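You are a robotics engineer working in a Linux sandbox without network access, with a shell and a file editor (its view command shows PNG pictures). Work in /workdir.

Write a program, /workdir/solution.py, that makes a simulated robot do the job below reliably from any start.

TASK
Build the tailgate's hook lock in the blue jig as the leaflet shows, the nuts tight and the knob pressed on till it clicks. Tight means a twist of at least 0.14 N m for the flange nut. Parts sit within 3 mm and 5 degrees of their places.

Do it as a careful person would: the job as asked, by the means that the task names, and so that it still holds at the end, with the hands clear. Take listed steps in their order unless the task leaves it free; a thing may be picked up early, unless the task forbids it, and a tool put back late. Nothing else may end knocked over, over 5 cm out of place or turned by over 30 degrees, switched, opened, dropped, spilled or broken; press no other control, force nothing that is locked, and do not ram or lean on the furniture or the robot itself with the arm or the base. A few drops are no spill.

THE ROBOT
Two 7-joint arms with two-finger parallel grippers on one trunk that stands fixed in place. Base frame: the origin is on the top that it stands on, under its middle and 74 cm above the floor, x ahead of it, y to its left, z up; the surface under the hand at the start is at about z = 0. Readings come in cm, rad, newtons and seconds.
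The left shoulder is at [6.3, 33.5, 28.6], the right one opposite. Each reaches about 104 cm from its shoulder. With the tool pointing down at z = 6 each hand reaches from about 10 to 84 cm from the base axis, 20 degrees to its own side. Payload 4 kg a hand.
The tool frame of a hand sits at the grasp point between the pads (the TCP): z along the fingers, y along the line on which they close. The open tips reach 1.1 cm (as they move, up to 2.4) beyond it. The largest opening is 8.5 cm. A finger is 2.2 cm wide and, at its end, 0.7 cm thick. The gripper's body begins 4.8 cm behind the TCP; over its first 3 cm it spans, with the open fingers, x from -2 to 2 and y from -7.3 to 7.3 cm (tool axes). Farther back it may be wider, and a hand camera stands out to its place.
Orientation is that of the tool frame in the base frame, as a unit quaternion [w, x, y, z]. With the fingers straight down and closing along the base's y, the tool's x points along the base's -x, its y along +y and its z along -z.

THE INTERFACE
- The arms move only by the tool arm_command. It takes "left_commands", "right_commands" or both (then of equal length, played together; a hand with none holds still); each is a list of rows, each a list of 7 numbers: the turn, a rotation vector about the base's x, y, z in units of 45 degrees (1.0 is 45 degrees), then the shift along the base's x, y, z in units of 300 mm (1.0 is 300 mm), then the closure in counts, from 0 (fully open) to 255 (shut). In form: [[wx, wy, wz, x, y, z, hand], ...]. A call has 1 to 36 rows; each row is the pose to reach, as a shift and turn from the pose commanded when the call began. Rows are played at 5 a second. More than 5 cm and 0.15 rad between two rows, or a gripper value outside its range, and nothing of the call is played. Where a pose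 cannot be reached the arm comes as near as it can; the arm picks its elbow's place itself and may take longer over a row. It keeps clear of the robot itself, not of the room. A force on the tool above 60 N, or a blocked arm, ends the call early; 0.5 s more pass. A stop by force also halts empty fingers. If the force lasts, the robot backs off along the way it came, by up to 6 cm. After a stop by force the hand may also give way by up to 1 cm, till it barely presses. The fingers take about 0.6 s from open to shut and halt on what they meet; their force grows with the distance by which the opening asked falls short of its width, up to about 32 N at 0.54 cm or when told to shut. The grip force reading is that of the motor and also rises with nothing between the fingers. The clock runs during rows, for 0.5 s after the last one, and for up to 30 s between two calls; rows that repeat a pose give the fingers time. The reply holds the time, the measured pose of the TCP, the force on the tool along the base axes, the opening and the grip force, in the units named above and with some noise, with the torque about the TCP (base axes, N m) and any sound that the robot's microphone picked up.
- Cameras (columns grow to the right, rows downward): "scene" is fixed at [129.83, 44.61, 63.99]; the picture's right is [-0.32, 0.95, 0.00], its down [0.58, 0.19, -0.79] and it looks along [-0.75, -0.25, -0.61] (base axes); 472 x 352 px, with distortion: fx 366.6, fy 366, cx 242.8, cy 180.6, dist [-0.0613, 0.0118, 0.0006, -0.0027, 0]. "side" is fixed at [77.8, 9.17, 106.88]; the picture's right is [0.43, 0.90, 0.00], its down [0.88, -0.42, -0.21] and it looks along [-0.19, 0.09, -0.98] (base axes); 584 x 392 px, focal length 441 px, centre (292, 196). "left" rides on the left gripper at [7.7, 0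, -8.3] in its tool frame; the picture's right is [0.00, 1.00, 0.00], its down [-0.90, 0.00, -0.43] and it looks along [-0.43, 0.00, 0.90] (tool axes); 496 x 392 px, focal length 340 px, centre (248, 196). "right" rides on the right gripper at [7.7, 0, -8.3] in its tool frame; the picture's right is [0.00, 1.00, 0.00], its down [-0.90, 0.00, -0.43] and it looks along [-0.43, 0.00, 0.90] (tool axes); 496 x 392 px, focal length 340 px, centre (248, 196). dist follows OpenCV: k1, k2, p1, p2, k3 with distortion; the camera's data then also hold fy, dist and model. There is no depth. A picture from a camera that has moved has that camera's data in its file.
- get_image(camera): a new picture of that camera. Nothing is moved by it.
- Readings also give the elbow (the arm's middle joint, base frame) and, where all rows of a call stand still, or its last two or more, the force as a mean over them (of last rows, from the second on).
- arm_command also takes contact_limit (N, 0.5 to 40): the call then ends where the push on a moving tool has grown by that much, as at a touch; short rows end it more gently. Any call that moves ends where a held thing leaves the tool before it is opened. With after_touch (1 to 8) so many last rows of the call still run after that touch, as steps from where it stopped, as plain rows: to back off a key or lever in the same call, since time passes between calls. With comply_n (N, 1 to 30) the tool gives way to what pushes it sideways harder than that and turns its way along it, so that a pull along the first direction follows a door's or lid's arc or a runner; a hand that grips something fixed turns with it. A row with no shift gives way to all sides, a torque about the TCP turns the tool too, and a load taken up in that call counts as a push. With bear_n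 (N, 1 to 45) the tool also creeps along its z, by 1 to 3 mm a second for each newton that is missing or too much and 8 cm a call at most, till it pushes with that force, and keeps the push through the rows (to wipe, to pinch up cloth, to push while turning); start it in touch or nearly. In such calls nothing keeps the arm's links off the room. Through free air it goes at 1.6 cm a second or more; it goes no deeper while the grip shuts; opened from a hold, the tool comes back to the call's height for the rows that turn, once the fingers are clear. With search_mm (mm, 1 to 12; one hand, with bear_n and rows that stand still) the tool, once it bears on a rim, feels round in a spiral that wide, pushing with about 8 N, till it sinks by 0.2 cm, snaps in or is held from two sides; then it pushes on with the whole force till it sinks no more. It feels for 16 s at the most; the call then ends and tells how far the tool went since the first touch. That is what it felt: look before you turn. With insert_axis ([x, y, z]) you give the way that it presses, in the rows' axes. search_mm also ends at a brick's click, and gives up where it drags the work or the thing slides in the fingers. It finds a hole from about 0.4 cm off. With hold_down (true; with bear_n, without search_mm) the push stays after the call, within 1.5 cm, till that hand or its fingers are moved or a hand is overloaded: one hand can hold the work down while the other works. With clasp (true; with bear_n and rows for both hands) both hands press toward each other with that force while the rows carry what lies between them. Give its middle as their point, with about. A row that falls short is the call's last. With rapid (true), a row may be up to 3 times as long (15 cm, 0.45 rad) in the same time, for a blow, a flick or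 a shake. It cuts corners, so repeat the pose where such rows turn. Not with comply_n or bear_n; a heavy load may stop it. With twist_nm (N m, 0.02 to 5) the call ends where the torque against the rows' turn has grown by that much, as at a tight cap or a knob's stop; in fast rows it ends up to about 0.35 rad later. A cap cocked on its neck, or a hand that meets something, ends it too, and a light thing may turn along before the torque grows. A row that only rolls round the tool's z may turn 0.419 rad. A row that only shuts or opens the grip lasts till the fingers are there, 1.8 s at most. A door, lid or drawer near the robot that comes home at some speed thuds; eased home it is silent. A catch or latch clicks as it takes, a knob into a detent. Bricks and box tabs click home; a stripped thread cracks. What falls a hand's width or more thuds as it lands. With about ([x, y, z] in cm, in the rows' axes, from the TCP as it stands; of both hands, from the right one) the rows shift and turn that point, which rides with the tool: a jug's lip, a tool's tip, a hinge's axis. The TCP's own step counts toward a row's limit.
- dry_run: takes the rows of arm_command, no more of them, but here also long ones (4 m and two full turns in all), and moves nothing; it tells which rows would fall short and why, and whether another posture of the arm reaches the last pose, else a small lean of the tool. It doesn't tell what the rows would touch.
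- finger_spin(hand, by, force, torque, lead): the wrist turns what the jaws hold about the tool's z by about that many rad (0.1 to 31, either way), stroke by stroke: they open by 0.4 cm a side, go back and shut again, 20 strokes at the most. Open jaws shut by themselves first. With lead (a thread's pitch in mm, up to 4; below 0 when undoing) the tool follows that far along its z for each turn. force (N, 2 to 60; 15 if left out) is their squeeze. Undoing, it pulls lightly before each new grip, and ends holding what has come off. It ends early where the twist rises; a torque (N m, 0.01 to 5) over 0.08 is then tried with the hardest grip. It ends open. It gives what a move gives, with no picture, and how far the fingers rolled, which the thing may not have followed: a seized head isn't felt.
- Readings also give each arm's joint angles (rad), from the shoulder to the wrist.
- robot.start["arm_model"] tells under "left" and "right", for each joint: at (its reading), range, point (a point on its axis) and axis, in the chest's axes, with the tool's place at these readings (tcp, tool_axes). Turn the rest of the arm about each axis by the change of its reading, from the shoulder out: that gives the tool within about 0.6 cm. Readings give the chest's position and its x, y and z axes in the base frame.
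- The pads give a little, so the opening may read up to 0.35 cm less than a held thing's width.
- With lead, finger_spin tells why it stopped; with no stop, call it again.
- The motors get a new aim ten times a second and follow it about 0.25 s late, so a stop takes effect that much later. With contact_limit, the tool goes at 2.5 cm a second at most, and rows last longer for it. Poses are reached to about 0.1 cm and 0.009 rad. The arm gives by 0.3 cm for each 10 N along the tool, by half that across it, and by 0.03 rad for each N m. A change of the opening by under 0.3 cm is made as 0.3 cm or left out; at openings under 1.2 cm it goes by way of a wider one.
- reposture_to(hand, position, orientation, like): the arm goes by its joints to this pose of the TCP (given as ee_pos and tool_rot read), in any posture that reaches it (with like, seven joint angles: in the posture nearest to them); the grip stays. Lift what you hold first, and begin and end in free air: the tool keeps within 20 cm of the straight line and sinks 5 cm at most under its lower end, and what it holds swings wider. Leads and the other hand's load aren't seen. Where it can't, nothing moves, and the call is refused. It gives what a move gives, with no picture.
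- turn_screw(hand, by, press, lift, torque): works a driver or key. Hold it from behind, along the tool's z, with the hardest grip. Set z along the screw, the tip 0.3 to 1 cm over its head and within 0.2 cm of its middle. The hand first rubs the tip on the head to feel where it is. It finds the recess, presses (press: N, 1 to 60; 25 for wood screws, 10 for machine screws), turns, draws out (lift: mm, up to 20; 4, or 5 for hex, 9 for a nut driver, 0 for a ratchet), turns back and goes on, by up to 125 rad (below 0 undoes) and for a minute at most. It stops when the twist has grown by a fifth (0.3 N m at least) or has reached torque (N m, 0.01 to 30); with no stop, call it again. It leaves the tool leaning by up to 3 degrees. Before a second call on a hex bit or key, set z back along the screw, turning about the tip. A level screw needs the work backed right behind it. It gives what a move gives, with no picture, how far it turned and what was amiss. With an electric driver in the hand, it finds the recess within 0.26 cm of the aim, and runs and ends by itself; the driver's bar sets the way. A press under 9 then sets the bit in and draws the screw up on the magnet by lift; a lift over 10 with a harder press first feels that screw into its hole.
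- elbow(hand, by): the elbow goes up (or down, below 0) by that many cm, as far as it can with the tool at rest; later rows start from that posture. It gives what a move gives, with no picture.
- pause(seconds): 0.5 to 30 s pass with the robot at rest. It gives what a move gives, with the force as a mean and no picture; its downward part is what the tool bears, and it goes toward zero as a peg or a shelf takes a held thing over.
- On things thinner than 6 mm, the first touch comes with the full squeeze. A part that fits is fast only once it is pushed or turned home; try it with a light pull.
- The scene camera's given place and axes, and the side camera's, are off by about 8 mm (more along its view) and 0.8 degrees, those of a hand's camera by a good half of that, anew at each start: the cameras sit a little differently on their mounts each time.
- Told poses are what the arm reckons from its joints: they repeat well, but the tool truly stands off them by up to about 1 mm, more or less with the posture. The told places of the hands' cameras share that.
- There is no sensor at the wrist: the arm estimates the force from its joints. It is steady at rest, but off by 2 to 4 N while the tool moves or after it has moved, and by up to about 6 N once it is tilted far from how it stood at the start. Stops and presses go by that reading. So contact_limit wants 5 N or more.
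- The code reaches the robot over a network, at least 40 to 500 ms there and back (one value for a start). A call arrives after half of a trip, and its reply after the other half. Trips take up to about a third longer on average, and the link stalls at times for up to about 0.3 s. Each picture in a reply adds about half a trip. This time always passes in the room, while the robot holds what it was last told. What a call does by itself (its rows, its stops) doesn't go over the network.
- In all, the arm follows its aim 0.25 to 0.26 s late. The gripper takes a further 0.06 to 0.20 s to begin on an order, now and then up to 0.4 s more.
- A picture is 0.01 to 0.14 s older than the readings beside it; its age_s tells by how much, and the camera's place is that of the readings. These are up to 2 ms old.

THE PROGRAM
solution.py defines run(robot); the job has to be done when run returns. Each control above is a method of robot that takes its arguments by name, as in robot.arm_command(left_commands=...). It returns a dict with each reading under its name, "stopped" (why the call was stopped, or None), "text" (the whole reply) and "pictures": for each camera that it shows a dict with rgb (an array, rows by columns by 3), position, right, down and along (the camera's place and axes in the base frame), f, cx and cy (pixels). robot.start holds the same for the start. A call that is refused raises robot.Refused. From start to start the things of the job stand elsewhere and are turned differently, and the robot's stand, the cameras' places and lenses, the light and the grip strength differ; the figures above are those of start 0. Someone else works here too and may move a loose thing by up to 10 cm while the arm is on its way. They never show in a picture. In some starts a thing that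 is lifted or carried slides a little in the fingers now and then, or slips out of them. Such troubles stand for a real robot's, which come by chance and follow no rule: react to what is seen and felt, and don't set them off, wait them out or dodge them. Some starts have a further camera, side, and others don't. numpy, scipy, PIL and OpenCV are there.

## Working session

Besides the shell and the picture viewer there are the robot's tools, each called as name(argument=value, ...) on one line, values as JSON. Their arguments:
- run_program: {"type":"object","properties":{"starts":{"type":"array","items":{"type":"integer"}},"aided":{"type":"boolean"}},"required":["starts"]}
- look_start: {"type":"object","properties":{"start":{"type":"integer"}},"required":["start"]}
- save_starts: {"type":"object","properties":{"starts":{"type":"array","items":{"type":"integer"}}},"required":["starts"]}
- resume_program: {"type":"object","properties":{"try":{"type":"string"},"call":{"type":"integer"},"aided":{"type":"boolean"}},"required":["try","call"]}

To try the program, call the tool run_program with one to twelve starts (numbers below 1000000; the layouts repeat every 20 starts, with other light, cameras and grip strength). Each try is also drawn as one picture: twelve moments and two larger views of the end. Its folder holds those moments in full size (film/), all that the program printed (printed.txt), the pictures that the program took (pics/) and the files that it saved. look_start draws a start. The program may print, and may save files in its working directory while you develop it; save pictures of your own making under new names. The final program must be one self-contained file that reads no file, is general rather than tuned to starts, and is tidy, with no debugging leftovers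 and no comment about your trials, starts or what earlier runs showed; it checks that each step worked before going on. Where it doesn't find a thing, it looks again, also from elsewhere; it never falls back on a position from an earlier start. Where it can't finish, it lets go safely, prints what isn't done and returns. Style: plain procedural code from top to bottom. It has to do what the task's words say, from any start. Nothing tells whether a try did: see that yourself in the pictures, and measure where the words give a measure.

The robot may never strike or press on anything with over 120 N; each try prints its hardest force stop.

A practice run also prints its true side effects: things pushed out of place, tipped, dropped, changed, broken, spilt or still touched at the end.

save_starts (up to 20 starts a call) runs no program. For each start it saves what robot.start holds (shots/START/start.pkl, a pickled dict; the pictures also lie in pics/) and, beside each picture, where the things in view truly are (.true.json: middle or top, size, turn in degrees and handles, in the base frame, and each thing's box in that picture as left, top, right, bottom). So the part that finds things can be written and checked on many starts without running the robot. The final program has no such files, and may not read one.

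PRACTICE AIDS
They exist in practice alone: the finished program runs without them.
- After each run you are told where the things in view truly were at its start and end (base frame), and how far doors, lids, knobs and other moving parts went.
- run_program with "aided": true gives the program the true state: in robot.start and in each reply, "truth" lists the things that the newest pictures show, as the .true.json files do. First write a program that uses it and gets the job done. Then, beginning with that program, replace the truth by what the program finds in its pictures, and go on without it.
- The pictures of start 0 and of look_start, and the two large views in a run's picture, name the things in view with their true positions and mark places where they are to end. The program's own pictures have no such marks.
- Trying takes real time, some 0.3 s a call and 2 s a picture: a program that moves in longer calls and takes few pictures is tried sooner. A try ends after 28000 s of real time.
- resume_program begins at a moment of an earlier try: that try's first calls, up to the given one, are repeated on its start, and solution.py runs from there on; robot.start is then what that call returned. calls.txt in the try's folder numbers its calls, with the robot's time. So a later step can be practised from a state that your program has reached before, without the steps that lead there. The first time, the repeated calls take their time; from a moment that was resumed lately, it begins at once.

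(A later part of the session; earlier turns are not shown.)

```bash
cd /workdir && cat src/e_look.py src/f_find.py
```

```text
# ---------------------------------------------------------------- Colours

# Bounds on log(red / green), log(blue / green) and log(green), each less that of the table's wood.
COLOURS = {
    "steel": ((-0.32, 0.1, -1.1), (-0.04, 0.47, 9)),
    "grey": ((-0.32, 0.1, -9), (0.06, 0.5, 0.05)),
    "black": ((-0.38, 0.0, -9), (0.1, 0.55, -0.3)),
    "white": ((-0.38, 0.1, 0.1), (-0.04, 0.52, 9)),
    "gold": ((-0.2, -9, -1.6), (0.45, -0.26, 9)),
    "brown": ((0.08, -0.5, -2), (0.45, -0.06, 9)),
    "blue": ((-1.2, 0.46, -1.2), (-0.28, 1.2, 9)),
    "red": ((0.5, -0.5, -9), (9, 0.6, 9)),
    "green": ((-9, -0.6, -9), (-0.45, 0.42, 9)),
}


def tints(image):
    red, green, blue = np.moveaxis(np.log(np.maximum(image, 0) + 4), -1, 0)
    return np.stack([red - green, blue - green, green], -1)


def table_grid(step):
    return np.stack(np.meshgrid(np.arange(15, 95, step), np.arange(-38, 38, step), 0.0), -1).reshape(-1, 3)


def wood_tint(views):
    found = []
    for view in views:
        pixels = project(view, table_grid(1.0))
        column, row = pixels[in_picture(view, pixels)].T.astype(int)
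        found.append(tints(view.image[row, column]))
    found = np.vstack(found)
    return np.median(found[(found[:, 1] < -0.15) & (found[:, 2] > 3.3)], 0)


def coloured(view, colour):
    low, high = COLOURS[colour]
    tint = tints(view.image) - view.wood
    return ((tint > low) & (tint < high)).all(-1)


def find_by_colour(colour, corners, views, poses):
    """The pose at which a four-cornered face has the colour along its border and nothing beside it has."""
    middle = corners.mean(0)
    border = np.linspace(corners, np.roll(corners, 1, 0), 13)[1:-1].reshape(-1, 3)
    inward = unit(middle - (corners + np.roll(corners, 1, 0)) / 2)
    step = np.tile(inward, (11, 1)) * 0.6
    points, sign = apply(poses, np.vstack([border + step, border - step])), np.repeat([1, -1], len(border))
    score = np.zeros(len(poses))
    for view in views:
        mask = cv2.GaussianBlur(coloured(view, colour).astype(np.float32), (0, 0), 1)
        pixels = project(view, points)
        seen = in_picture(view, pixels)
        pixels = np.where(seen[..., None], pixels + 0.5, 0).astype(int)
        score += (seen * (mask[pixels[..., 1], pixels[..., 0]] - 0.5)) @ sign
    return poses[np.argmax(score)], score.max() / len(border)


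def pose_grid(xs, ys, yaws):
    x, y, yaw = (values.ravel() for values in np.meshgrid(xs, ys, yaws))
    return frame(np.c_[x, y, np.full(len(x), S.table)], about(2, yaw))


def poses_round(pose, reach, turn, count=9):
    span = np.linspace(-1, 1, count)
    return pose_grid(pose[0, 3] + reach * span, pose[1, 3] + reach * span, yaw_of(pose) + turn * span)


# ---------------------------------------------------------------- Taking pictures

def make_view(picture):
    """A picture without its lens's distortion, with the camera's pose as told."""
    centre, focal = np.array([picture["cx"], picture["cy"]]) - 0.5, picture["f"]
    rgb = picture["rgb"]
    if "dist" in picture:
        lens, ideal = (np.array([[focal, 0, centre[0]], [0, fy, centre[1]], [0, 0, 1]]) for fy in (picture.get("fy", focal), focal))
        rgb = cv2.undistort(rgb, lens, np.array(picture["dist"], float), None, ideal)
    axes = Rotation.from_matrix(np.c_[picture["right"], picture["down"], picture["along"]]).as_matrix()
    return SimpleNamespace(image=cv2.GaussianBlur(rgb.astype(np.float32), (0, 0), 0.6), focal=focal, centre=centre,
                           camera=frame(picture["position"], axes), blockers=[])


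def snap():
    """A picture from the hand camera."""
    view = make_view(S.robot.get_image(camera=S.hand)["pictures"][S.hand])
    S.slips.append(change(view.camera, tool() @ MOUNT))  # the camera's told pose is off by a steady amount
    view.told, view.opening, view.wood = view.camera, opening(), S.wood
    return placed(view)


def placed(view):
    view.tool = nudged(view.told, np.median(S.slips, 0)) @ inv(MOUNT)
    view.camera = view.tool @ S.mount
    view.blockers = solids(finger_solids(view.opening), view.tool)
    return view


def cheapest(costs, extra_cost, batch=60):
    """The index with the least cost, and that cost; extra_cost is dear and is asked for as few as can be."""
    order, best, least = np.argsort(costs), None, np.inf
    for first in range(0, len(order), batch):
        group = order[first:first + batch]
        group = group[costs[group] < least]
        if not len(group):
            break
        total = costs[group] + extra_cost(group)
        if total.min() < least:
            best, least = group[np.argmin(total)], total.min()
    return best, least


def strain(margin):
    """The cost of a posture near the joints' limits."""
    return np.where(margin > 0.06, 8 * np.maximum(0, 0.4 - margin) ** 2, np.inf)


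def joint_distance(joints, others):
    return norm((joints - others) * (1.5, 1.5, 1, 1.5, 1, 1, 0.7), axis=-1)


def look_at(point, distance, like=None, unlike=(), subject=None, slant=0.25):
    """Takes a picture of a point, from a posture near the pose like and from other sides than the views unlike."""
    yaw, lean, aside, stretch = (values.ravel() for values in np.meshgrid(
        np.arange(24) * np.pi / 12, np.radians([-40, -27, -14, 0, 13, 26, 40, 55]), (-0.2, 0, 0.2), (1, 1.3, 1.7)))
    turn = attitude(yaw, lean)
    if like is not None:
        turn[lean == 0] = about(2, wrap(yaw[lean == 0]) / 3) @ like[:3, :3]
    ray = np.einsum("nij,nj->ni", turn @ S.mount[:3, :3], unit(np.c_[aside, 0 * aside - 0.08, 0 * aside + 1]))
    eyes = point - ray * distance * stretch[:, None]
    poses = frame(eyes - turn @ S.mount[:3, 3], turn)
    joints, margin = joints_for(poses)
    wanted = reading("joint angles") if like is None else joints_for(like)[0]
    steep = np.arccos(-ray[:, 2])
    costs = (strain(margin) + joint_distance(joints, wanted) * (0.4 if like is None else 1) + 0.15 * joint_distance(joints, reading("joint angles"))
             + 2 * np.maximum(0, steep - slant) ** 2 + 1.5 * (stretch - 1) + abs(aside))
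    for view in unlike:
        costs += 12 * np.maximum(0, 0.36 - norm(ray - unit(point - view.camera[:3, 3]), axis=1))
    blockers = obstacles(subject)

    def in_the_way(group):
        covered = [hidden(point[None] + 0.3 * UP, eye, blockers)[0] for eye in eyes[group]]
        return np.where(free_room(poses[group]) > 1.2, 3.0 * np.array(covered), np.inf)

    best, _ = cheapest(costs, in_the_way, 20)
    return [snap()] if best is not None and travel(poses[best]) else []


# ---------------------------------------------------------------- Setting up

def new_thing(kind, pose):
    thing = SimpleNamespace(kind=kind, pose=pose, built=False)
    S.things.append(thing)
    return thing


def place_furniture(views, coarse):
    """Finds the jig and the leaflet by their colours; tells whether both were seen."""
    top = np.array([[-15, -6.8, 1], [15, -6.8, 1], [15, 6.8, 1], [-15, 6.8, 1.0]])
    sheet = S.shapes["leaflet"].corners[[0, 4, 6, 2]]
    if coarse:
        S.jig.pose = find_by_colour("blue", top, views, pose_grid(np.arange(25, 80), np.arange(-30, 31), np.arange(24) * np.pi / 24))[0]
        facing = 0 if S.jig.pose[1, 3] < 0 else np.pi
        S.leaflet.pose = find_by_colour("white", sheet, views, pose_grid(np.arange(30, 75), np.arange(-22, 23), facing + np.linspace(-0.5, 0.5, 21)))[0]
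    scores = []
    for thing, colour, corners in ((S.jig, "blue", top), (S.leaflet, "white", sheet)):
        for reach, turn in ((5, 0.15), (1.2, 0.04), (0.3, 0.01)):
            thing.pose, score = find_by_colour(colour, corners, views, poses_round(thing.pose, reach, turn, 13))
        scores.append(score)
    return min(scores) > 0.25


def fixed_views(pictures):
    views = [make_view(picture) for name, picture in pictures.items() if name in ("scene", "side")]
    for view in views:
        view.wood = wood_tint([view])
    return views


def rest_other_arm():
    """Lifts the idle arm over the leaflet and draws it back to its own side."""
    other = "right" if S.hand == "left" else "left"
    pose = tool(other)
    return (glide(frame((*pose[:2, 3], 43), pose[:3, :3]), hand=other)
            and glide(frame((46, -27 * S.side, 43), pose[:3, :3]), hand=other))


def pad_shape(width):
    tip, y = tip_at(width) + 0.02, width / 2 + 0.04
    pad = slab([(x, z, 0.5) for x in (-0.6, 0.6) for z in (tip - 0.5, tip - 3.25)], y, y + 0.67)[:, [0, 2, 1]]
    pads = shape([pad, pad * (1, -1, 1)], spacing=0.15)
    pads.edges = pads.edges[pads.edges[:, 0, 2] > tip - 2.6]
    return pads


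def calibrate(views):
    """Finds how the hand camera sits on its mount, from the jig's edges and the finger pads."""
    pads, plate = pad_shape(views[0].opening), shape([box(-15, 15, -6.8, 6.8, 0.98, 1)], spacing=0.5)
    slack = (5, 5, 0.1, 1e-5, 1e-5, 0.1, 0.3, 0.3, 0.3, 0.01, 0.01, 0.01)
    masks = [[cv2.GaussianBlur(np.repeat(200 * mask[..., None], 3, 2).astype(np.float32), (0, 0), 1)
              for mask in (coloured(view, "blue"), coloured(view, "black"))] for view in views]
    for reach in (20, 12, 7, 4, 3, 2, 1.5, 1.5):
        found = []
        for view, (blue, black) in zip(views, masks):
            placed(view)
            rough = reach > 3
            outer = SimpleNamespace(**{**vars(view), "image": blue if rough else view.image})
            points, directions = outline(plate if rough else S.shapes["jig"], S.jig.pose, outer)
            offset, slope, weight = seek_edges(outer, points, directions, reach)
            lever = np.cross(points - view.camera[:3, 3], slope)
            found.append(np.c_[slope, np.cross(points - S.jig.pose[:3, 3], slope), -slope @ view.tool[:3, :3], -lever @ view.tool[:3, :3], offset, weight])
            inner = SimpleNamespace(**{**vars(view), "image": black if rough else view.image, "camera": S.mount, "blockers": []})
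            rows = contour(pads, S.mount[:3, 3])
            rows = rows[np.einsum("nd,nkd->nk", S.mount[:3, 3] - rows[:, 0], rows[:, 2:]).min(1) < 0]
            points, directions = visible(pads, np.eye(4), inner, rows, ())
            offset, slope, weight = seek_edges(inner, points, directions, reach)
            found.append(np.c_[0 * slope, 0 * slope, -slope, -np.cross(points - S.mount[:3, 3], slope), offset, 0.3 * weight])
        found = np.vstack(found)
        drift = np.r_[0, 0, S.jig.pose[2, 3], 0, 0, 0, change(MOUNT, S.mount)]
        step = solve(found[:, :12], found[:, 12], found[:, 13], reach, slack, drift)
        S.jig.pose, S.mount = nudged(S.jig.pose, step[:6]), nudged(S.mount, step[6:])
        if reach == 4:
            turned = [S.jig.pose, S.jig.pose @ flat(0, 0, 0, np.pi)]
            S.jig.pose = max(turned, key=lambda pose: support(S.shapes["jig"], pose, views))
    S.table = S.jig.pose[2, 3]
    return support(S.shapes["jig"], S.jig.pose, [placed(view) for view in views]) > 0.5


def view_jig():
    """Pictures of the jig from all round, near and far."""
    views, middle = [], S.jig.pose[:3, 3]
    outward = np.arctan2(*(middle - shoulder())[1::-1])
    for along, yaw, lean, distance in ((-9, -135, 5, 21), (9, -90, 0, 28), (9, -45, 25, 19), (0, 0, 25, 36),
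                                       (-8, 0, -10, 24), (-9, 45, 20, 19), (0, 90, 30, 30), (9, 135, 5, 21)):
        turn = attitude(outward + np.radians(yaw), np.radians(lean))
        eye = middle + (along, 0, 1) - turn @ MOUNT[:3, 2] * distance
        pose = frame(eye - turn @ MOUNT[:3, 3], turn)
        if joints_for(pose)[1] > 0.06 and free_room(pose[None])[0] > 1.5 and travel(pose):
            views.append(snap())
    return views


def view_table(shift=0.0):
    """Pictures that cover the table on the jig's side."""
    spots = [(96, 30), (88, 18), (96, 6), (82, -2), (70, 10), (76, 30), (54, 30), (48, 6), (30, 28), (26, 4), (14, -4), (4, 14),
             (10, 22), (16, 34)]
    return [view for x, y in spots for view in look_at(np.array([x + shift, (y - shift) * S.side, S.table]), 33)]


# ---------------------------------------------------------------- Finding the loose parts

CELL = 0.15  # of the maps in which outlines are sought

# For each kind: its colour, how many there are, its turns of symmetry (0 if round), and how it may rest,
# as (height of its origin, tilt); the usual way comes first.
KINDS = {
    "back plate": ("steel", 1, 1, [(0, 0)]),
    "cover plate": ("steel", 1, 1, [(0, 0)]),
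    "hook": ("gold", 1, 1, [(0, 0)]),
    "lever": ("grey", 1, 1, [(0, 0)]),
    "link bar": ("steel", 1, 2, [(0, 0)]),
    "pin block": ("brown", 1, 2, [(0, 0)]),
    "washer stand": ("brown", 1, 2, [(0, 0)]),
    "knob": ("red", 1, 0, [(0, 0), (0.8, 1.2)]),
    "safety pin": ("green", 1, 0, [(0.3, 1.41)]),
    "washer": ("gold", 2, 0, [(1.2, 0), (0, 0)]),
    "buffer": ("grey", 1, 0, [(0, 0), (1.09, np.pi / 2)]),
    "bush": ("gold", 2, 0, [(0, 0), (0.79, np.pi / 2)]),
    "collar": ("steel", 2, 0, [(0, 0), (1.25, np.pi / 2)]),
    "nut": ("steel", 3, 6, [(0, 0), (1.08, np.pi / 2)]),
    "link pin": ("steel", 2, 0, [(2.5, 0), (0.6, 1.45)]),
}
HOLDERS = {"link pin": "pin block", "washer": "washer stand"}


def middle_of(thing):
    corners = S.shapes[thing.kind].corners
    return apply(thing.pose, (corners.min(0) + corners.max(0)) / 2)


def clear_part(view):
    """A mask of the picture's part in which the table shows from near enough."""
    rows, columns = view.image.shape[:2]
    pixels = np.stack(np.meshgrid(np.arange(4, columns, 8), np.arange(4, rows, 8)), -1)
    rays = unit(np.dstack([(pixels - view.centre) / view.focal, np.ones(pixels.shape[:2])])) @ view.camera[:3, :3].T
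    eye = view.camera[:3, 3]
    points = eye + rays * ((eye[2] - S.table - 1) / np.maximum(-rays[..., 2:], 0.01))
    blockers = view.blockers + S.own[:-1] + solids(S.shapes["leaflet"], S.leaflet.pose)
    clear = ~hidden(points.reshape(-1, 3), eye, blockers).reshape(rays.shape[:2]) & (rays[..., 2] < -0.5)
    return cv2.resize(cv2.erode(np.float32(clear), np.ones((3, 3)), borderValue=0), (columns, rows))


def edge_map(views, height, corner, size):
    """The edges on a level plane as the views agree on them, each a complex number with its angle doubled."""
    total, weight = np.zeros(size[::-1], np.complex64), 0.7
    cells = np.array([[CELL, 0, corner[0]], [0, CELL, corner[1]], [0, 0, height], [0, 0, 1]])
    for view in views:
        if not hasattr(view, "layers"):
            logs = np.log(view.image + 20)
            shade = logs.mean(-1, keepdims=True)
            view.layers = np.dstack([1.15 * (logs - shade) + 0.58 * shade, clear_part(view)])
        lens = np.array([[view.focal, 0, view.centre[0]], [0, view.focal, view.centre[1]], [0, 0, 1]])
        plane = cv2.warpPerspective(view.layers, lens @ inv(view.camera)[:3] @ cells, size,
                                    flags=cv2.INTER_LINEAR | cv2.WARP_INVERSE_MAP)
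        x, y, wide, high = cv2.boundingRect(np.uint8(plane[..., 3] > 0))
        if wide:
            part = plane[y:y + high, x:x + wide, :3]
            slope = cv2.Sobel(part, -1, 1, 0, scale=1 / 8) + 1j * cv2.Sobel(part, -1, 0, 1, scale=1 / 8)
            tensor = (slope * slope).sum(-1)
            total[y:y + high, x:x + wide] += plane[y:y + high, x:x + wide, 3] * tensor / (abs(tensor) + 0.003)
            weight = weight + plane[..., 3]
    return total / weight


def resting(kind, rest):
    """A part's pose at rest over the base's origin, and the points and directions of its main edges from above."""
    body, eye = S.shapes[kind], np.array([0.2, 0.1, 300.0])
    pose = frame((0, 0, S.table + rest[0]), about(1, rest[1]))
    rows = contour(body, apply(inv(pose), eye))
    points, directions = apply(pose, rows[:, 0]), rows[:, 1] @ pose[:3, :3].T
    level = (abs(directions[:, 2]) < 0.4) & ~hidden(points, eye, solids(body, pose))
    heights = points[level, 2]
    height = max(heights, key=lambda z: (abs(heights - z) < 0.3).sum() + 0.01 * z)
    level &= abs(points[:, 2] - height) < 0.3 + rest[1]
    return pose, points[level], directions[level]


def best_matches(kind, rest, views, corner, size, count):
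    """The poses at which a resting part's outline from above best matches the edges."""
    pose, points, directions = resting(kind, rest)
    edges, cell = edge_map(views, np.median(points[:, 2]), corner, size), CELL
    spots, across, turns = points[:, :2] @ (1, 1j), -(directions[:, :2] @ (1, 1j)) ** 2, KINDS[kind][2]
    if abs(spots).max() > 4:
        edges, cell = 1.3 * (ndimage.uniform_filter(edges, 3)[::2, ::2]), 2 * CELL
    sweep = 2 * np.pi if rest[1] else 2 * np.pi / turns if turns else 0.01
    spectrum, best, best_yaw = fft.fft2(edges), np.zeros(edges.shape), np.zeros(edges.shape)
    for yaw in np.arange(0, sweep, 1.8 * cell / abs(spots).max()):
        stencil, turned = np.zeros(edges.shape, np.complex64), spots * np.exp(1j * yaw) / cell
        np.add.at(stencil, (np.rint(turned.imag).astype(int), np.rint(turned.real).astype(int)),
                  across * np.exp(2j * yaw) / len(spots))
        score = fft.ifft2(spectrum * fft.fft2(stencil).conj()).real
        best_yaw[score > best] = yaw
        best = np.maximum(best, score)
    row, column = np.nonzero((best == ndimage.maximum_filter(best, 9)) & (best > 0.25))
    order = np.argsort(-best[row, column])[:count]
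    return [flat(corner[0] + cell * x, corner[1] + cell * y, 0, best_yaw[y, x]) @ pose
            for y, x in zip(row[order], column[order])]


def colour_share(kind, pose, views, blockers):
    """The share of a part's skin that has its colour in the views."""
    body, hits = S.shapes[kind], [np.zeros(1)]
    rows = body.skin[::max(1, len(body.skin) // 300)]
    if kind == "safety pin":
        rows = rows[rows[:, 0, 2] > 3.9]
    low, high = COLOURS[KINDS[kind][0]]
    for view in views:
        eye = apply(inv(pose), view.camera[:3, 3])
        points, _ = visible(body, pose, view, rows[(unit(eye - rows[:, 0]) * rows[:, 1]).sum(1) > 0.25], blockers)
        column, row = np.rint(project(view, points)).astype(int).T
        tint = tints(view.image[row, column]) - view.wood
        hits.append(np.where(view.image[row, column].max(1) > 235, 0.5, ((tint > low) & (tint < high)).all(-1)))
    return np.concatenate(hits).mean()


def views_of(point, views, most=4):
    """The nearest few of the views that show a point."""
    showing = [view for view in views if in_picture(view, project(view, point), 10)
               and not hidden(point[None], view.camera[:3, 3], view.blockers + S.own[:-1])[0]]
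    return sorted(showing, key=lambda view: norm(view.camera[:3, 3] - point))[:most]


def likeness(kind, pose, views, blockers):
    """How well a part at a pose matches the views in outline and colour."""
    colour = colour_share(kind, pose, views, blockers)
    return support(S.shapes[kind], pose, views, blockers) * min(1, 0.3 + 1.5 * colour) + 0.1 * (kind == "safety pin")


def refit(thing, views, blockers, sink=0.02):
    """Fits a loose thing to the views, and tells how well it then matches. One that lies may also lean."""
    body, middle = S.shapes[thing.kind], frame(middle_of(thing))
    starts, slack = [thing.pose], (0.5, 0.5, sink, 1e-4, 1e-4, 0.2)
    if thing.pose[2, 2] < 0.9:
        slack, axis = (0.5, 0.5, 0.3, 0.1, 0.1, 0.2), thing.pose[:3, 2]
        starts += [middle @ frame(along * axis + 0.5 * UP, rot(tilt * np.cross(UP, axis))) @ inv(middle) @ thing.pose
                   for tilt in (-0.2, 0.2) for along in (-0.5, 0, 0.5)]
    fits = [fit([(body, start)], views, middle, slack, blockers) @ start for start in starts]
    matches = [likeness(thing.kind, pose, views, blockers) for pose in fits]
    thing.pose = fits[np.argmax(matches)]
    return max(matches)


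def overlap(thing, other):
    """The share of a thing that lies over or under another."""
    skin = S.shapes[thing.kind].skin[:, 0]
    points = apply(thing.pose, skin[::max(1, len(skin) // 100)]) * (1, 1, 0) - UP
    return hidden(points, points.mean(0) + 300 * UP, solids(S.shapes[other.kind], other.pose)).mean()


def loose(kind=None):
    return [thing for thing in S.things if thing.kind in KINDS and kind in (None, thing.kind)
            and not thing.built and thing is not S.held]


def stands_free(thing, most):
    """Whether a thing's place is not another's, and it has a holder under it if it stands raised."""
    others = [other for other in S.things if other is not S.held]
    shares = [(other.kind == HOLDERS.get(thing.kind), overlap(thing, other)) for other in others]
    needs_holder = thing.kind in HOLDERS and thing.pose[2, 3] > S.table + 1
    return (all(holder or share < most for holder, share in shares)
            and (not needs_holder or any(holder and share > 0.3 for holder, share in shares))
            and all(overlap(other, thing) < most or HOLDERS.get(other.kind) == thing.kind for other in others))


def take_stock(views, middle, reach, ways=1):
    """Adds to the known things what the views show within reach (in x and y) of a point, the large ones first."""
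    corner, size = np.subtract(middle[:2], reach), tuple(2 * fft.next_fast_len(int(r / CELL)) for r in reach)
    for kinds in (list(KINDS)[:7], list(KINDS)[7:]):
        blockers, found = obstacles(), []
        for kind in kinds:
            _, count, _, rests = KINDS[kind]
            if sum(thing.kind == kind and thing.built for thing in S.things) == count:
                continue
            for pose in [pose for rest in rests[:ways] for pose in best_matches(kind, rest, views, corner, size, count + 5)]:
                thing = SimpleNamespace(kind=kind, pose=pose)
                showing = views_of(middle_of(thing), views)
                if showing and colour_share(kind, pose, showing, blockers) > 0.15 and stands_free(thing, 0.75):
                    found.append((refit(thing, showing, blockers), thing))
        for match, thing in sorted(found, key=lambda entry: -entry[0]):
            if match > 0.68 and stands_free(thing, 0.6):
                new_thing(thing.kind, thing.pose)
```

```bash
cd /workdir && cat src/g_grasp.py src/h_handle.py src/i_build.py src/r_run.py
```

```text
# ---------------------------------------------------------------- Choosing a grasp

ROUND, FLATS = np.arange(24) * np.pi / 12, np.array([0, np.pi])

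# Where a part can be gripped: x and y of the spot, the foot and the top of the wall there, the wall's half length,
# the width, and the ways in which the hand may face. Only the first serves to build the part in; the others serve
# to fetch it from an awkward place.
SITES = {
    "back plate": [(0, 2.6, 1.6, 5.1, 0, 0.98, ROUND)],
    "cover plate": [(1.1, -4.66, 0.3, 2.35, 1.3, 0.24, FLATS), (0, -4.66, 0.3, 2.35, 0, 5, FLATS + np.pi / 2)],
    "hook": [(-4.15, 1.46, 0, 1, 1.1, 1.96, FLATS - 0.16), (0.26, -1.02, 0, 1, 0, 6.12, FLATS + 0.245),
             (0.5, -2, 0, 1, 0.6, 2.75, FLATS + 1.816), (-8.42, 0.1, 0, 1, 0.4, 2.15, FLATS + np.pi / 2)],
    "lever": [(3.2, 0, 0, 1, 1.2, 2, FLATS), (8, 0, 1, 2.4, 0, 1, ROUND), (-0.26, -1.02, 0, 1, 0, 6.12, FLATS - 0.245),
              (-0.5, -2, 0, 1, 0.6, 2.75, FLATS + 1.326)],
    "link bar": [(0, 0, 0, 0.8, 1.2, 2.02, FLATS), (3.4, 0, 0, 0.8, 0, 2.02, FLATS), (-3.4, 0, 0, 0.8, 0, 2.02, FLATS)],
    "buffer": [(0, 0, 0.6, 3.3, 0, 2.18, ROUND)],
    "bush": [(0, 0, 0.6, 3.3, 0, 1.58, ROUND)],
    "washer": [(0, 0, 0, 0.4, 0, 2.96, ROUND)],
    "collar": [(0, 0, 0, 1.8, 0, 2.5, ROUND)],
    "link pin": [(0, 0, 1.7, 2.6, 0, 1.58, ROUND)],
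    "nut": [(0, 0, 0.25, 1.4, 0.4, 1.7, ROUND[::4]), (0, 0, 0.25, 1.4, 0, 1.95, ROUND)],
    "safety pin": [(0, 0, 4.8, 5.6, 0, 2.2, ROUND)],
    "knob": [(0, 0, 1.9, 2.8, 0, 3, ROUND)],
}


def ajar(width):
    """The opening with which the fingers pass a part."""
    return max(width + 0.8, 1.3)


def grasps_at(site, most_lean):
    """Tool poses in the part's frame, by facing and by stance, and for each stance how poorly it holds."""
    x, y, low, high, half, width, facings = site
    lean, rise, aside = (values.ravel() for values in np.meshgrid(
        np.radians(np.arange(-most_lean, most_lean + 1, 8)), np.arange(max(low - 0.45, high - 2.3), high + 0.5, 0.15),
        np.arange(-4, 5) * 0.2))
    turn, tip = attitude(0 * lean, lean), tip_at(width)
    stances = frame(np.c_[aside, 0 * aside, rise] - tip * turn[..., 2], turn)
    along, height = (values.ravel() for values in np.meshgrid(np.linspace(-half, half, 7), np.linspace(low, high, 25)))
    wall = apply(inv(stances), np.c_[along, 0 * along, height])
    touching = (abs(wall[..., 0]) < 0.95) & (wall[..., 2] < tip - 0.05) & (wall[..., 2] > tip - 3.4)
    count = np.maximum(touching.sum(1), 1)
    share = np.minimum(1, touching.mean(1) * (high - low) / min(high - low, 1.8) * max(1, half / 0.9))
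    off_middle = (abs((touching * wall[..., 0]).sum(1)) + abs((touching * along).sum(1))) / count
    costs = 3 * (1 - share) + 0.8 * off_middle + 0.1 * abs(aside)
    good = (share > 0.3) & (costs <= np.repeat(costs.reshape(-1, 9).min(1), 9))
    return frame((x, y, 0), about(2, facings))[:, None] @ stances[good], costs[good]


def reach_cost(poses, width):
    """The cost of working at tool poses, from the joints' limits, the tool's slant and the table."""
    margin = np.minimum(joints_for(poses)[1], joints_for(raised(poses, 5))[1])
    tips = lowest(poses.reshape(-1, 4, 4), hand_balls(width)[:50]).reshape(margin.shape)
    slant, camera_low = abs(1 + poses[..., 2, 2]) ** 0.5, np.minimum(poses[..., 2, 0], 0)
    return np.where(tips > S.table + 0.12, strain(margin) + 1.5 * slant + 2 * camera_low ** 2, np.inf)


def crowding(poses, width, around, itself=()):
    """The cost of bringing the fingers down to tool poses among the solids around, astride the part itself."""
    costs, balls = np.zeros(len(poses)), hand_balls(ajar(width))
    for lift, wanted in ((0, 0.25), (0.7, 0.7), (2, 1), (4.5, 1)):
        left = np.isfinite(costs)
        if left.any():
            lifted = raised(poses[left], lift)
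            gap = np.minimum(clearance(lifted, balls, around, 1.0), lowest(lifted, balls) - S.table)
            clear = (gap > 0.1) & (clearance(lifted, balls, itself, 0.5) > 0.12)
            costs[left] += np.where(clear, 2.5 * np.maximum(0, wanted - gap), np.inf)
    return costs


def plan_grasp(thing, site, goal=None):
    """The best way to hold a thing at a site, where it lies and, if given, at its goal; None if there is none."""
    around, itself, width = obstacles(thing), solids(S.shapes[thing.kind], thing.pose), site[5]
    holds, poor = grasps_at(site, 64 if thing.pose[2, 2] > 0.9 else 144)
    picks, places = thing.pose @ holds, (thing.pose if goal is None else goal) @ holds
    later = 0 * places[..., 0, 0] if goal is None else reach_cost(places, width)
    if goal is not None and thing.kind == "nut":
        later[places[..., 2, 2] > -0.999] = np.inf  # it is spun about the tool's axis
    any_way_round = KINDS[thing.kind][2] != 1
    hoped, known = np.broadcast_to(later.min(0), later.shape) if any_way_round else later, {}

    def placing(facing, stance):
        facings = tuple(range(len(holds))) if any_way_round else (facing,)
        if (facings, stance) not in known:
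            total = later[facings, stance] + crowding(places[facings, stance], width, around)
            known[facings, stance] = total.min(), facings[np.argmin(total)]
        return known[facings, stance]

    def crowds(group):
        facing, stance = np.unravel_index(group, later.shape)
        costs = crowding(picks[facing, stance], width, around, itself)
        for k in np.flatnonzero(np.isfinite(costs) & (goal is not None)):
            costs[k] += placing(facing[k], stance[k])[0] - hoped[facing[k], stance[k]]
        return costs

    best, cost = cheapest((poor + reach_cost(picks, width) + hoped).ravel(), crowds, 80)
    if best is None:
        return None
    facing, stance = np.unravel_index(best, later.shape)
    plan = SimpleNamespace(hold=holds[facing, stance], width=width, cost=cost, spin=None)
    if goal is not None:
        plan.spin = inv(goal) @ places[placing(facing, stance)[1], stance] @ inv(plan.hold)
    return plan


def choose_grasp(thing, goal):
    """A grasp that builds the thing in; failing a fair one, one that only fetches it (its spin is None)."""
    sites = SITES[thing.kind]
    plans = [plan_grasp(thing, sites[0], goal)]
    if plans[0] is None or plans[0].cost > 6:
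        for rank, site in enumerate(sites):
            plans.append(plan_grasp(thing, site))
            if plans[-1] is not None:
                plans[-1].cost += 5 + 2 * (rank > 0)
    return min((plan for plan in plans if plan is not None), key=lambda plan: plan.cost, default=None)


def spare_place(thing, rest, width, goal):
    """A free place on the table for the held thing, from which it can be built in; None if there is none."""
    spots = pose_grid(np.arange(20, 76, 3.0), np.arange(0, 36, 3.0) * S.side, np.arange(12) * np.pi / 6)
    poses, around = spots @ rest, obstacles()
    tools, radius = poses @ inv(S.grip), norm((spots[:, :3, 3] - shoulder())[:, :2], axis=1)
    rim = S.shapes[thing.kind].edges[::5, 0]
    costs = (strain(joints_for(tools)[1]) + 0.01 * norm(tools[:, :3, 3] - tool()[:3, 3], axis=1)
             + 0.3 * joint_distance(joints_for(tools)[0], reading("joint angles"))
             + 0.1 * np.maximum(0, abs(radius - 48) - 8) + 0.3 * np.maximum(0, abs(apply(poses, rim)[..., 1]).max(1) - 33))

    def crowds(group):
        gap = clearance(poses[group], np.c_[rim, 0 * rim[:, 0]], around, 3.5)
        return np.where(gap > 1, 3.5 - gap, np.inf) + crowding(raised(tools[group], 0.15), width, around)

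    options = []
    for _ in range(12):
        best, cost = cheapest(costs, crowds)
        if best is None or len(options) == 4:
            break
        costs[(norm(poses[:, :3, 3] - poses[best, :3, 3], axis=1) < 7) & (poses[:, :2, 0] @ poses[best, :2, 0] > 0)] += 0.5
        costs[best] = np.inf
        plan = plan_grasp(SimpleNamespace(kind=thing.kind, pose=poses[best]), SITES[thing.kind][0], goal)
        if plan is not None:
            options.append((cost + plan.cost, best))
    return poses[min(options)[1]] if options else None


# ---------------------------------------------------------------- Picking up and putting down

def note(*words):
    pass


def part_of(thing):
    return S.shapes[thing.kind], thing.pose


def can_stand_at(poses, gap=1.0):
    return (joints_for(poses)[1] > 0.05) & (free_room(poses) > gap)


def close_views(thing, grasp):
    """Two pictures of a thing from either side, with the hand held as for the grasp."""
    middle, views = middle_of(thing), []
    back = 6 + 0.7 * max(0, norm(apply(inv(grasp) @ thing.pose, S.shapes[thing.kind].corners), axis=1).max() - 4)
    blockers = obstacles(thing)
    nearer = np.sign(apply(inv(grasp), tool()[:3, 3])[1]) or 1
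    for side in (nearer, -nearer):
        poses = np.array([raised(grasp @ frame((x, side * y, -back - more)), up) for y in (3.5, 2, 0.5)
                          for more, up in ((0, 0), (0, 2), (3, 0), (-3, 3), (3, 3)) for x in (0, -2.5, 2.5)])
        poses = [pose for pose in poses[can_stand_at(poses)]
                 if not hidden(middle[None], (pose @ S.mount)[:3, 3], blockers)[0]]
        if poses and travel(poses[0]):
            views.append(snap())
        else:
            views += look_at(middle, back + 14, grasp, views, thing)
    return views


def review(views, middle, target=None):
    """Brings the known things round a point up to date: some may have been moved."""
    gone = False
    for thing in loose():
        showing = views_of(middle_of(thing), views)
        if norm(middle_of(thing) - middle) < 14 and (len(showing) > 1 or (showing and thing is target)):
            match = refit(thing, showing, obstacles(thing), 0.1 if len(showing) > 1 else 0.01)
            note("review", thing.kind, match, thing.pose[:3, 3], thing is target)
            if match < 0.55:
                S.things, gone = [other for other in S.things if other is not thing], True
    take_stock(views, middle, (18, 18) if gone else (12, 12), 2 if gone else 1)


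def is_known(thing):
    return any(thing is other for other in S.things)


def check_grip(view):
    """Measures how the held part sits in the fingers; tells whether it is still there."""
    body, pose = S.shapes[S.held.kind], view.tool @ S.grip
    pivot = view.tool @ frame((0, 0, tip_at(view.opening) - 0.7))
    long = np.ptp(body.corners, axis=0).max() > 5
    slack = (0.05, 0.05, 0.05, 0.02, 0.02, 0.02) if long else (0.05, 0.05, 0.006, 0.001, 0.003, 0.001)
    pose = fit([(body, pose)], [view], pivot, slack, reaches=(8, 5, 3, 2, 1.5)) @ pose
    match = support(body, pose, [view])
    note("grip", S.held.kind, match, change(S.grip, inv(view.tool) @ pose), view.opening)
    S.grip = inv(view.tool) @ pose
    return match > 0.4


def let_go(width):
    """Opens the fingers, and draws them up and off the part."""
    thing, S.held = S.held, None
    thing.pose = tool() @ S.grip
    set_fingers(ajar(width))
    top = apply(thing.pose, S.shapes[thing.kind].corners)[:, 2].max()
    glide(raised(tool(), max(1.5, top + 1.2 - lowest(tool()[None], hand_balls(width))[0])), 1.5)


def pick(thing, goal):
    """Picks a thing up and gives the plan by which it is held; None where that fails."""
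    plan = choose_grasp(thing, goal)
    if plan is None:
        return None
    set_fingers(ajar(plan.width))
    before = thing.pose
    review(close_views(thing, thing.pose @ plan.hold), middle_of(thing), thing)
    if not is_known(thing):
        return None
    itself = solids(*part_of(thing))
    if (norm(change(before, thing.pose)[:3]) > 0.5
            or np.isinf(crowding((thing.pose @ plan.hold)[None], plan.width, obstacles(thing), itself)[0])):
        plan = choose_grasp(thing, goal)
        if plan is None:
            return None
        set_fingers(ajar(plan.width))
    grasp = thing.pose @ plan.hold
    note("plan", thing.kind, plan.cost, plan.spin is not None, grasp[:3, 3], np.degrees(np.arcsin(grasp[2, 0])))
    top = apply(thing.pose, S.shapes[thing.kind].corners)[:, 2].max()
    above = raised(grasp, min(4.5, top + 0.8 - lowest(grasp[None], hand_balls(plan.width))[0]))
    if not (travel(above) and home_in(above)):
        return None
    if not glide(grasp, 0.4, contact_limit=9) or norm(change(tool(), grasp)[:3]) > 0.25:
        glide(above)
        return None
    S.grip = inv(tool()) @ thing.pose
    S.grip[1, 3] = inv(plan.hold)[1, 3]
    set_fingers(plan.width - 0.4 if thing.kind == "buffer" else 0)
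    if not plan.width - 0.5 < opening() < plan.width + 0.3:
        set_fingers(ajar(plan.width))
        glide(above)
        return None
    S.held = thing
    glide(raised(tool(), 4), 0.6)
    return plan if check_grip(snap()) else None


def lower(goal, height, tight=()):
    """Lowers the held part from a height over its goal, slowly where it threads on; gives the height that is left."""
    heights, down = [], height
    while down > 0:
        down = max(0, down - (0.08 if any(-0.3 < down - level < 0.55 for level in (*tight, 0)) else 0.3))
        heights.append(down)
    for first in range(0, len(heights), 36):
        steps = [change(tool(), raised(goal, down) @ inv(S.grip)) for down in heights[first:first + 36]]
        if not play(steps, contact_limit=6):
            break
    return (tool() @ S.grip)[2, 3] - goal[2, 3]


def set_down(rest, plan, goal):
    """Puts the held part on a free spot of the table, at rest as given."""
    place = spare_place(S.held, rest, plan.width, goal)
    if place is None or not travel(raised(place, 2) @ inv(S.grip)) or not check_grip(snap()):
        return False
    lower(place, 2)
    let_go(plan.width)
    return True


# ---------------------------------------------------------------- The leaflet's steps

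# Each part, the step whose part it goes on, its place there, and the heights over that place at which it threads on.
STEPS = [
    ("back plate", None, NEST[:3, 3], (0.5,)),
    ("buffer", 0, (*STUDS[2], 0.25), (5.2,)),
    ("bush", 0, (*STUDS[0], 0.25), (5.2,)),
    ("bush", 0, (*STUDS[1], 0.25), (5.2,)),
    ("washer", 2, (0, 0, 0), (5.2, 3.3)),
    ("washer", 3, (0, 0, 0), (5.2, 3.3)),
    ("lever", 3, (0, 0, 0.4), (4.8, 2.9)),
    ("hook", 2, (0, 0, 0.4), (4.8, 2.9, 1.8)),
    ("link bar", 0, (0, TAILS[0][1], 1.65), (0,)),
    ("link pin", 8, (-3.4, 0, -0.9), (1.7, 0.9)),
    ("link pin", 8, (3.4, 0, -0.9), (1.7, 0.9)),
    ("collar", 2, (0, 0, 1.4), (3.8, 1.9)),
    ("collar", 3, (0, 0, 1.4), (3.8, 1.9)),
    ("cover plate", 0, (0, 0, 3.55), (1.9,)),
    ("nut", 0, (*STUDS[0], 3.8), (1.7,)),
    ("nut", 0, (*STUDS[1], 3.8), (1.7,)),
    ("nut", 0, (*STUDS[2], 3.8), (1.7,)),
    ("safety pin", 13, (*PIN_HOLE, -3.55), (3.8, 1.65, 0.25)),
    ("knob", 6, (8, 0, 1), (1.8,)),
]


def goal_of(number):
    """Where a step's part is to go, from how the parts under it sit."""
    kind, base, place, _ = STEPS[number]
    yaw = yaw_of(S.jig.pose if base is None or kind in ("hook", "lever") else S.built[0].pose)
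    spot = apply(S.jig.pose if base is None else S.built[base].pose, place)
    if kind == "link bar":
        ends = np.array([apply(S.built[7].pose, (0.8, -3.2, 1)), apply(S.built[6].pose, (-0.8, -3.2, 1))])
        spot, yaw = ends.mean(0), np.arctan2(*(ends[1] - ends[0])[1::-1])
    return flat(*spot, yaw)


def find_lock(views):
    """Fits the jig and all that is built, as one, to the views."""
    things = [S.jig, *S.built]
    blockers = obstacles(*things)
    if S.held is not None:
        views = [SimpleNamespace(**{**vars(view), "blockers": view.blockers + solids(S.shapes[S.held.kind], view.tool @ S.grip)})
                 for view in views]
    motion = fit([part_of(thing) for thing in things], views, S.jig.pose, (0.1, 0.1, 0.03, 1e-4, 1e-4, 0.002), blockers)
    note("lock", change(S.jig.pose, motion @ S.jig.pose))
    for thing in things:
        thing.pose = motion @ thing.pose


def settle(thing, views):
    """Measures how a part has come to sit in the lock, and tells how well it matches."""
    blockers = obstacles(thing)
    pivot = flat(*thing.pose[:3, 3], yaw_of(thing.pose))
    motion = fit([part_of(thing)], views, pivot, (0.05, 0.05, 0.002, 1e-4, 1e-4, 0.02), blockers)
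    note("settle", thing.kind, change(thing.pose, motion @ thing.pose))
    thing.pose = motion @ thing.pose
    return support(*part_of(thing), views, blockers)


def build_in(number, plan):
    """Takes the held part to its place and lowers it there; tells whether it went home."""
    thing, tight, views = S.held, STEPS[number][3], []
    lift = tight[0] + 0.8
    for height in (lift + 4, lift):
        if not travel(raised(goal_of(number) @ plan.spin, height) @ inv(S.grip)):
            return False
        views.append(snap())
        if not check_grip(views[-1]):
            return False
        find_lock(views)
    goal = goal_of(number) @ plan.spin
    short = 0.3 if thing.kind == "washer" else 0
    home_in(raised(goal, lift) @ inv(S.grip))
    left = lower(raised(goal, short), lift - short, np.subtract(tight, short))
    note("left", left, reading("ft_force"), S.reply["stopped"])
    if left > 0.2:
        return False
    let_go(plan.width)
    thing.pose = goal
    views = [snap()]
    find_lock(views)
    thing.built = True
    S.built.append(thing)
    note("match", settle(thing, views))
    return True


def do_step(number):
    kind = STEPS[number][0]
    for _ in range(5):
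        goal = raised(goal_of(number), 0.3 * (kind == "washer"))
        things = loose(kind)
        if not things:
            return False
        thing = things[0]
        rest = frame((0, 0, thing.pose[2, 3] - S.table), thing.pose[:3, :3])
        plan = pick(thing, goal)
        if plan is None:
            if S.held is not None:
                return False
        elif plan.spin is None:
            if not set_down(rest, plan, goal):
                return False
        else:
            return build_in(number, plan)
    return False


def set_up(robot):
    vars(S).clear()
    vars(S).update(robot=robot, reply=robot.start, shapes=make_shapes(), things=[], built=[], held=None, closure=0,
                   table=0.0, mount=MOUNT, slips=[], wood=None)
    S.jig, S.leaflet = new_thing("jig", np.eye(4)), new_thing("leaflet", np.eye(4))
    seen = place_furniture(fixed_views(robot.start["pictures"]), True)
    S.side = 1 if S.jig.pose[1, 3] > 0 else -1
    S.hand, S.own = "left" if S.side > 0 else "right", own_solids()
    S.home = frame((42, 24 * S.side, 24), attitude(0, 0))
    return seen


def survey():
    rest_other_arm()
    views = view_jig()
    S.wood = wood_tint(views)
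    for view in views:
        view.wood = S.wood
    place_furniture(views, False)
    ok = calibrate(views)
    views += view_table()
    place_furniture(views, False)
    take_stock(views, (51, 14 * S.side), (57, 30))
    return ok
```

```bash
cd /workdir && cat dev.py x_run.py x_exp.py build.py lv.py t.py sv.py; ls runs | tail -30
```

```text
import pickle, time, copy, os, traceback, glob
np.set_printoptions(precision=3, suppress=True, linewidth=200)
def log(*a):
    with open('log.txt', 'a') as f: print(*a, file=f)
def note(*a): log('   #', *[round(float(x), 3) if isinstance(x, (float, np.floating)) else x for x in a])
class Spy:
    def __init__(s, robot, n=0): s.r = robot; s.start = robot.start; s.Refused = robot.Refused; s.n = n
    def __getattr__(s, name):
        def call(**kw):
            s.n += 1
            try: r = getattr(s.r, name)(**kw)
            except s.Refused as e:
                log(s.n, name, 'REFUSED', str(e)[:200]); raise
            h = getattr(S, 'hand', 'left')
            if name == 'get_image': log(s.n, 'image', kw['camera']); s.truth = r.get('truth'); return r
            rows = kw.get(h + '_commands'); opt = {k: v for k, v in kw.items() if 'commands' not in k and k not in ('hand', 'orientation', 'like', 'position')}
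            d = f"{len(rows)}r d={np.array(rows[-1][3:6]) * 30} w={np.array(rows[-1][:3]) * np.pi / 4} g={rows[-1][6]}" if rows else ''
            if h + '_ee_pos' in r:
                extra = [l for l in r['text'].split('\n') if l.strip() and not l.startswith(('left_', 'right_', 't:', 'chest'))]
                log(s.n, f"t={r['t']}", name[:6], d, opt or '', '->', r[h + '_ee_pos'], 'F', r[h + '_ft_force'], 'T', r[h + '_torque'], 'op', r[h + '_opening'], r[h + '_gripper_force'], r['stopped'] or '', '|', ' / '.join(extra)[:400])
            return r
        return call
def state():
    d = {k: v for k, v in vars(S).items() if k not in ('robot', 'shapes', 'reply')}
    d['reply'] = {k: v for k, v in S.reply.items() if k not in ('pictures', 'truth')}; return d
def checkpoint(tag):
    os.makedirs('cp', exist_ok=True); pickle.dump(state(), open(f'cp/{S.robot.n}.pkl', 'wb')); log('CHECKPOINT', S.robot.n, tag)
def restore(robot, run, n):
    vars(S).clear(); vars(S).update(pickle.load(open(f'/workdir/runs/{run}/cp/{n}.pkl', 'rb'))); S.shapes = make_shapes(); S.robot = Spy(robot, n)
_make_view, _snap = make_view, snap
def make_view(picture):
    global LAST; LAST = picture; return _make_view(picture)
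def snap():
    v = _snap(); os.makedirs('views', exist_ok=True)
    pickle.dump(({k: x for k, x in LAST.items() if k != 'rgb'}, cv2.imencode('.png', LAST['rgb'])[1], v.opening, state()), open(f'views/{S.robot.n}.pkl', 'wb')); return v
def moment(q, load=0.0):
    up, fo = np.sin(q[..., 1]), np.sin(q[..., 1] + q[..., 3]); T = pose_at(q); out = unit((T[..., :3, 3] - WRIST * T[..., :3, 2] - shoulder()) * (1, 1, 0))
    ha = (T[..., :3, 2] * out).sum(-1)
    return 9.81 * (2.05 * up + .97 * fo + .31 * ha) + load * (.4208 * up + .3143 * fo + .31 * ha)
def wide_grip(view):
    body, pose = S.shapes[S.held.kind], view.tool @ S.grip; pivot = view.tool @ frame((0, 0, tip_at(view.opening) - 0.9)); best = []
    for a in (0, -.1, .1, -.2, .2, -.3, .3):
        for b in (0, -.1, .1):
            p = pivot @ frame(turn=rot([b, a, 0])) @ inv(pivot) @ pose
            p = fit([(body, p)], [view], pivot, (.05, .05, .05, .05, .05, .05), reaches=(12, 8, 5, 3, 2, 1.5)) @ p; best.append((support(body, p, [view]), p))
    m, p = max(best, key=lambda x: x[0]); return m, change(np.eye(4), inv(pivot) @ p @ inv(pose) @ pivot)
RESUME = None
def run(robot):
    if RESUME: restore(robot, *RESUME)
    else:
        set_up(Spy(robot)); print(survey(), len(loose()))
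    try:
        for number in range(len(S.built), 14):
            checkpoint(f'step {number} {STEPS[number][0]}')
            if not do_step(number): print('failed', number); break
    except Exception: traceback.print_exc(); log(traceback.format_exc())
    checkpoint('end'); print(len(S.built), S.reply['t'], time.process_time())
def run(robot):
    restore(robot, '010_start6', 45)
    set_fingers(1.8)
    for r, lean in ((84, 40), (88, 40), (90, 40), (88, 55), (96, 55), (92, 42), (100, 65)):
        a = np.radians(-18); T = frame(shoulder() * (1, 1, 0) + (r * np.cos(a), r * np.sin(a), 10), attitude(a + np.pi, -np.radians(lean)) if 0 else attitude(a + np.radians(12), np.radians(lean)))
        q, m = joints_for(T)
        if m < 0: print(r, lean, 'out'); continue
        swing(q); z0 = tool()[2, 3]; q0 = reading('joint angles')
        ok = glide(raised(tool(), 3), .6); print(r, lean, f"M={moment(q0):.1f}", ok, f"dz={tool()[2, 3] - z0:.2f}", q0, reading('joint angles'))
        glide(frame(tool()[:3, 3] + (-8, 3, 3), tool()[:3, :3]))
import sys,glob
src=''.join(open(f).read() for f in sorted(glob.glob('/workdir/src/[a-y]_*.py')))
open('/workdir/core.py','w').write(src)
for f in sys.argv[1:]: src+='\n\n'+open(f).read()
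open('/workdir/solution.py','w').write(src)
exec(open('/workdir/sv.py').read())
def view_at(run, n):
    pic, png, op, st = pickle.load(open(f'/workdir/runs/{run}/views/{n}.pkl', 'rb')); vars(S).clear(); vars(S).update(st); S.shapes = SHAPES
    v = make_view({**pic, 'rgb': cv2.imdecode(png, 1)}); v.told, v.opening, v.wood = v.camera, op, S.wood; v.truth = pic.get('truth'); return placed(v)
def cp(run, n):
    vars(S).clear(); vars(S).update(pickle.load(open(f'/workdir/runs/{run}/cp/{n}.pkl', 'rb'))); S.shapes = SHAPES
def show(run, n, s=2, gain=1.3, crop=None, lines=True):
    v = view_at(run, n); ms = [(t.kind, t.pose if t is not S.held else v.tool @ S.grip) for t in S.things if t.kind != 'leaflet']
    bl = [x for k, p in ms for x in solids(S.shapes[k], p)]
    return draw(v, ms if lines else [], s, crop, gain, bl)
def nums(run): return sorted(int(f.split('/')[-1][:-4]) for f in glob.glob(f'/workdir/runs/{run}/views/*.pkl'))
if __name__ == '__main__' and len(__import__('sys').argv) > 2:
    import sys
    run = sys.argv[1]; ns = [int(x) for x in sys.argv[2:]]
    ns = nums(run)[ns[0]:] if ns[0] < 0 else ns
    mont([show(run, n, 2 if len(ns) < 5 else 1) for n in ns], '/workdir/v/a.png', 2 if len(ns) < 5 else 4, 1, [str(n) for n in ns])
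exec(open('sv.py').read())
import sys, os
def world(n):
    f = f'v/world{n}.pkl'
    V = load(n)
    if not os.path.exists(f):
        take_stock(V, (51, 14 * S.side), (57, 30)); pickle.dump([(t.kind, t.pose) for t in loose()], open(f, 'wb'))
    else:
        for k, p in pickle.load(open(f, 'rb')): new_thing(k, p)
    return V
def fake(T):
    S.reply = {f'{S.hand}_ee_pos': T[:3, 3], f'{S.hand}_tool_rot': np.roll(Rotation.from_matrix(T[:3, :3]).as_quat(), 1), f'{S.hand}_joint angles': joints_for(T)[0], f'{S.hand}_opening': 2}
if __name__ == '__main__':
  for n in map(int, sys.argv[1:]):
    world(n); t0 = time.time(); out = []
    for kind, place, *_ in STEPS:
        goal = S.jig.pose @ NEST @ frame(place); g = raised(goal, .3 if kind == 'washer' else 0)
        th = loose(kind)[0]; t1 = time.time()
        p = choose_grasp(th, g); m = middle_of(th)
        if p is None: out.append(f"NONE {kind}[{m[0]:.0f},{m[1]:.0f}]")
        elif p.cost > 5 or p.spin is None:
            out.append(f"{'S:' if p.spin is None else ''}{kind}[{m[0]:.0f},{m[1]:.0f}] c{p.cost:.1f} l{np.degrees(np.arcsin((th.pose @ p.hold)[2, 0])):.0f} w{p.width}")
            if p.spin is None:
                S.held = th; S.grip = inv(p.hold); fake(raised(th.pose @ p.hold, 4)); rest = frame((0, 0, th.pose[2, 3] - S.table), th.pose[:3, :3])
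                sp = spare_place(th, rest, p.width, g); S.held = None
                if sp is None: out[-1] += ' NOSPOT'
                else: th.pose = sp; p = choose_grasp(th, g); out[-1] += f" ->{sp[0, 3]:.0f},{sp[1, 3]:.0f} c{p.cost:.1f}{'AGAIN' if p.spin is None else ''}"
        if time.time() - t1 > 8: out.append(f"slow {kind} {time.time() - t1:.0f}")
        th.pose = goal; th.built = True
    print(n, f"{time.time() - t0:.0f}s", ' | '.join(out), flush=True)
exec(open('/workdir/core.py').read())
import pickle, glob, json, time
from mont import mont
np.set_printoptions(precision=3, suppress=True, linewidth=200)
SHAPES = make_shapes()
def unslim(d):
    v = SimpleNamespace(**d); v.image = d['rgb'].astype(np.float32) / 2; v.rgb = np.clip(v.image, 0, 255).astype(np.uint8); return v
def load(n):
    f = sorted(glob.glob(f'/workdir/runs/00[789]_start{n}/survey.pkl') + glob.glob(f'/workdir/runs/*_start{n}/survey.pkl'))[-1]
    st, vs = pickle.load(open(f, 'rb')); vars(S).clear(); vars(S).update(st); S.shapes = SHAPES
    return [placed(unslim(d)) for d in vs]
def draw(v, ms, s=2, crop=None, gain=1.5, bl=()):
    im = cv2.resize(cv2.convertScaleAbs(np.clip(v.image, 0, 255).astype(np.uint8)[..., ::-1], alpha=gain), None, fx=s, fy=s, interpolation=cv2.INTER_CUBIC)
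    for m, T in ms:
        P, _ = outline(S.shapes[m] if isinstance(m, str) else m, T, v, bl)
        for u in (project(v, P) + .5) * s - .5: cv2.circle(im, (int(u[0] * 8), int(u[1] * 8)), 4, (255, 0, 255), -1, cv2.LINE_AA, 3)
    if crop is not None:
        u = project(v, np.array(crop[0], float)); w = crop[1]; x, y = int(np.clip(u[0] - w, 0, 496 - 2 * w)), int(np.clip(u[1] - w, 0, 392 - 2 * w)); im = im[y * s:(y + 2 * w) * s, x * s:(x + 2 * w) * s]
    return im
NAMES = {'back plate': 'back plate', 'lock hook': 'hook', 'lock lever': 'lever', 'link bar': 'link bar', 'pivot bush': 'bush', 'thrust washer': 'washer', 'spacer collar': 'collar', 'link pin': 'link pin', 'rubber buffer': 'buffer', 'cover plate': 'cover plate', 'safety pin': 'safety pin', 'flange nut': 'nut'}
def truths(n):
    out = {}
    for f in glob.glob(f'/workdir/shots/{n % 20}/pics/*.true.json'):
        for t in json.load(open(f))['things']:
            if t['name'] in NAMES: out[tuple(t['centre'])] = (NAMES[t['name']], t)
    return list(out.values())
002_start0
003_start0
004_start0
005_start12
005_start15
006_start5
007_start12
007_start9
008_start0
008_start1
008_start2
008_start3
008_start4
008_start5
009_start10
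009_start11
009_start13
009_start14
009_start15
009_start16
009_start17
009_start18
009_start6
009_start7
009_start8
009_start9
010_start12
010_start6
011_start12
012_start6
```

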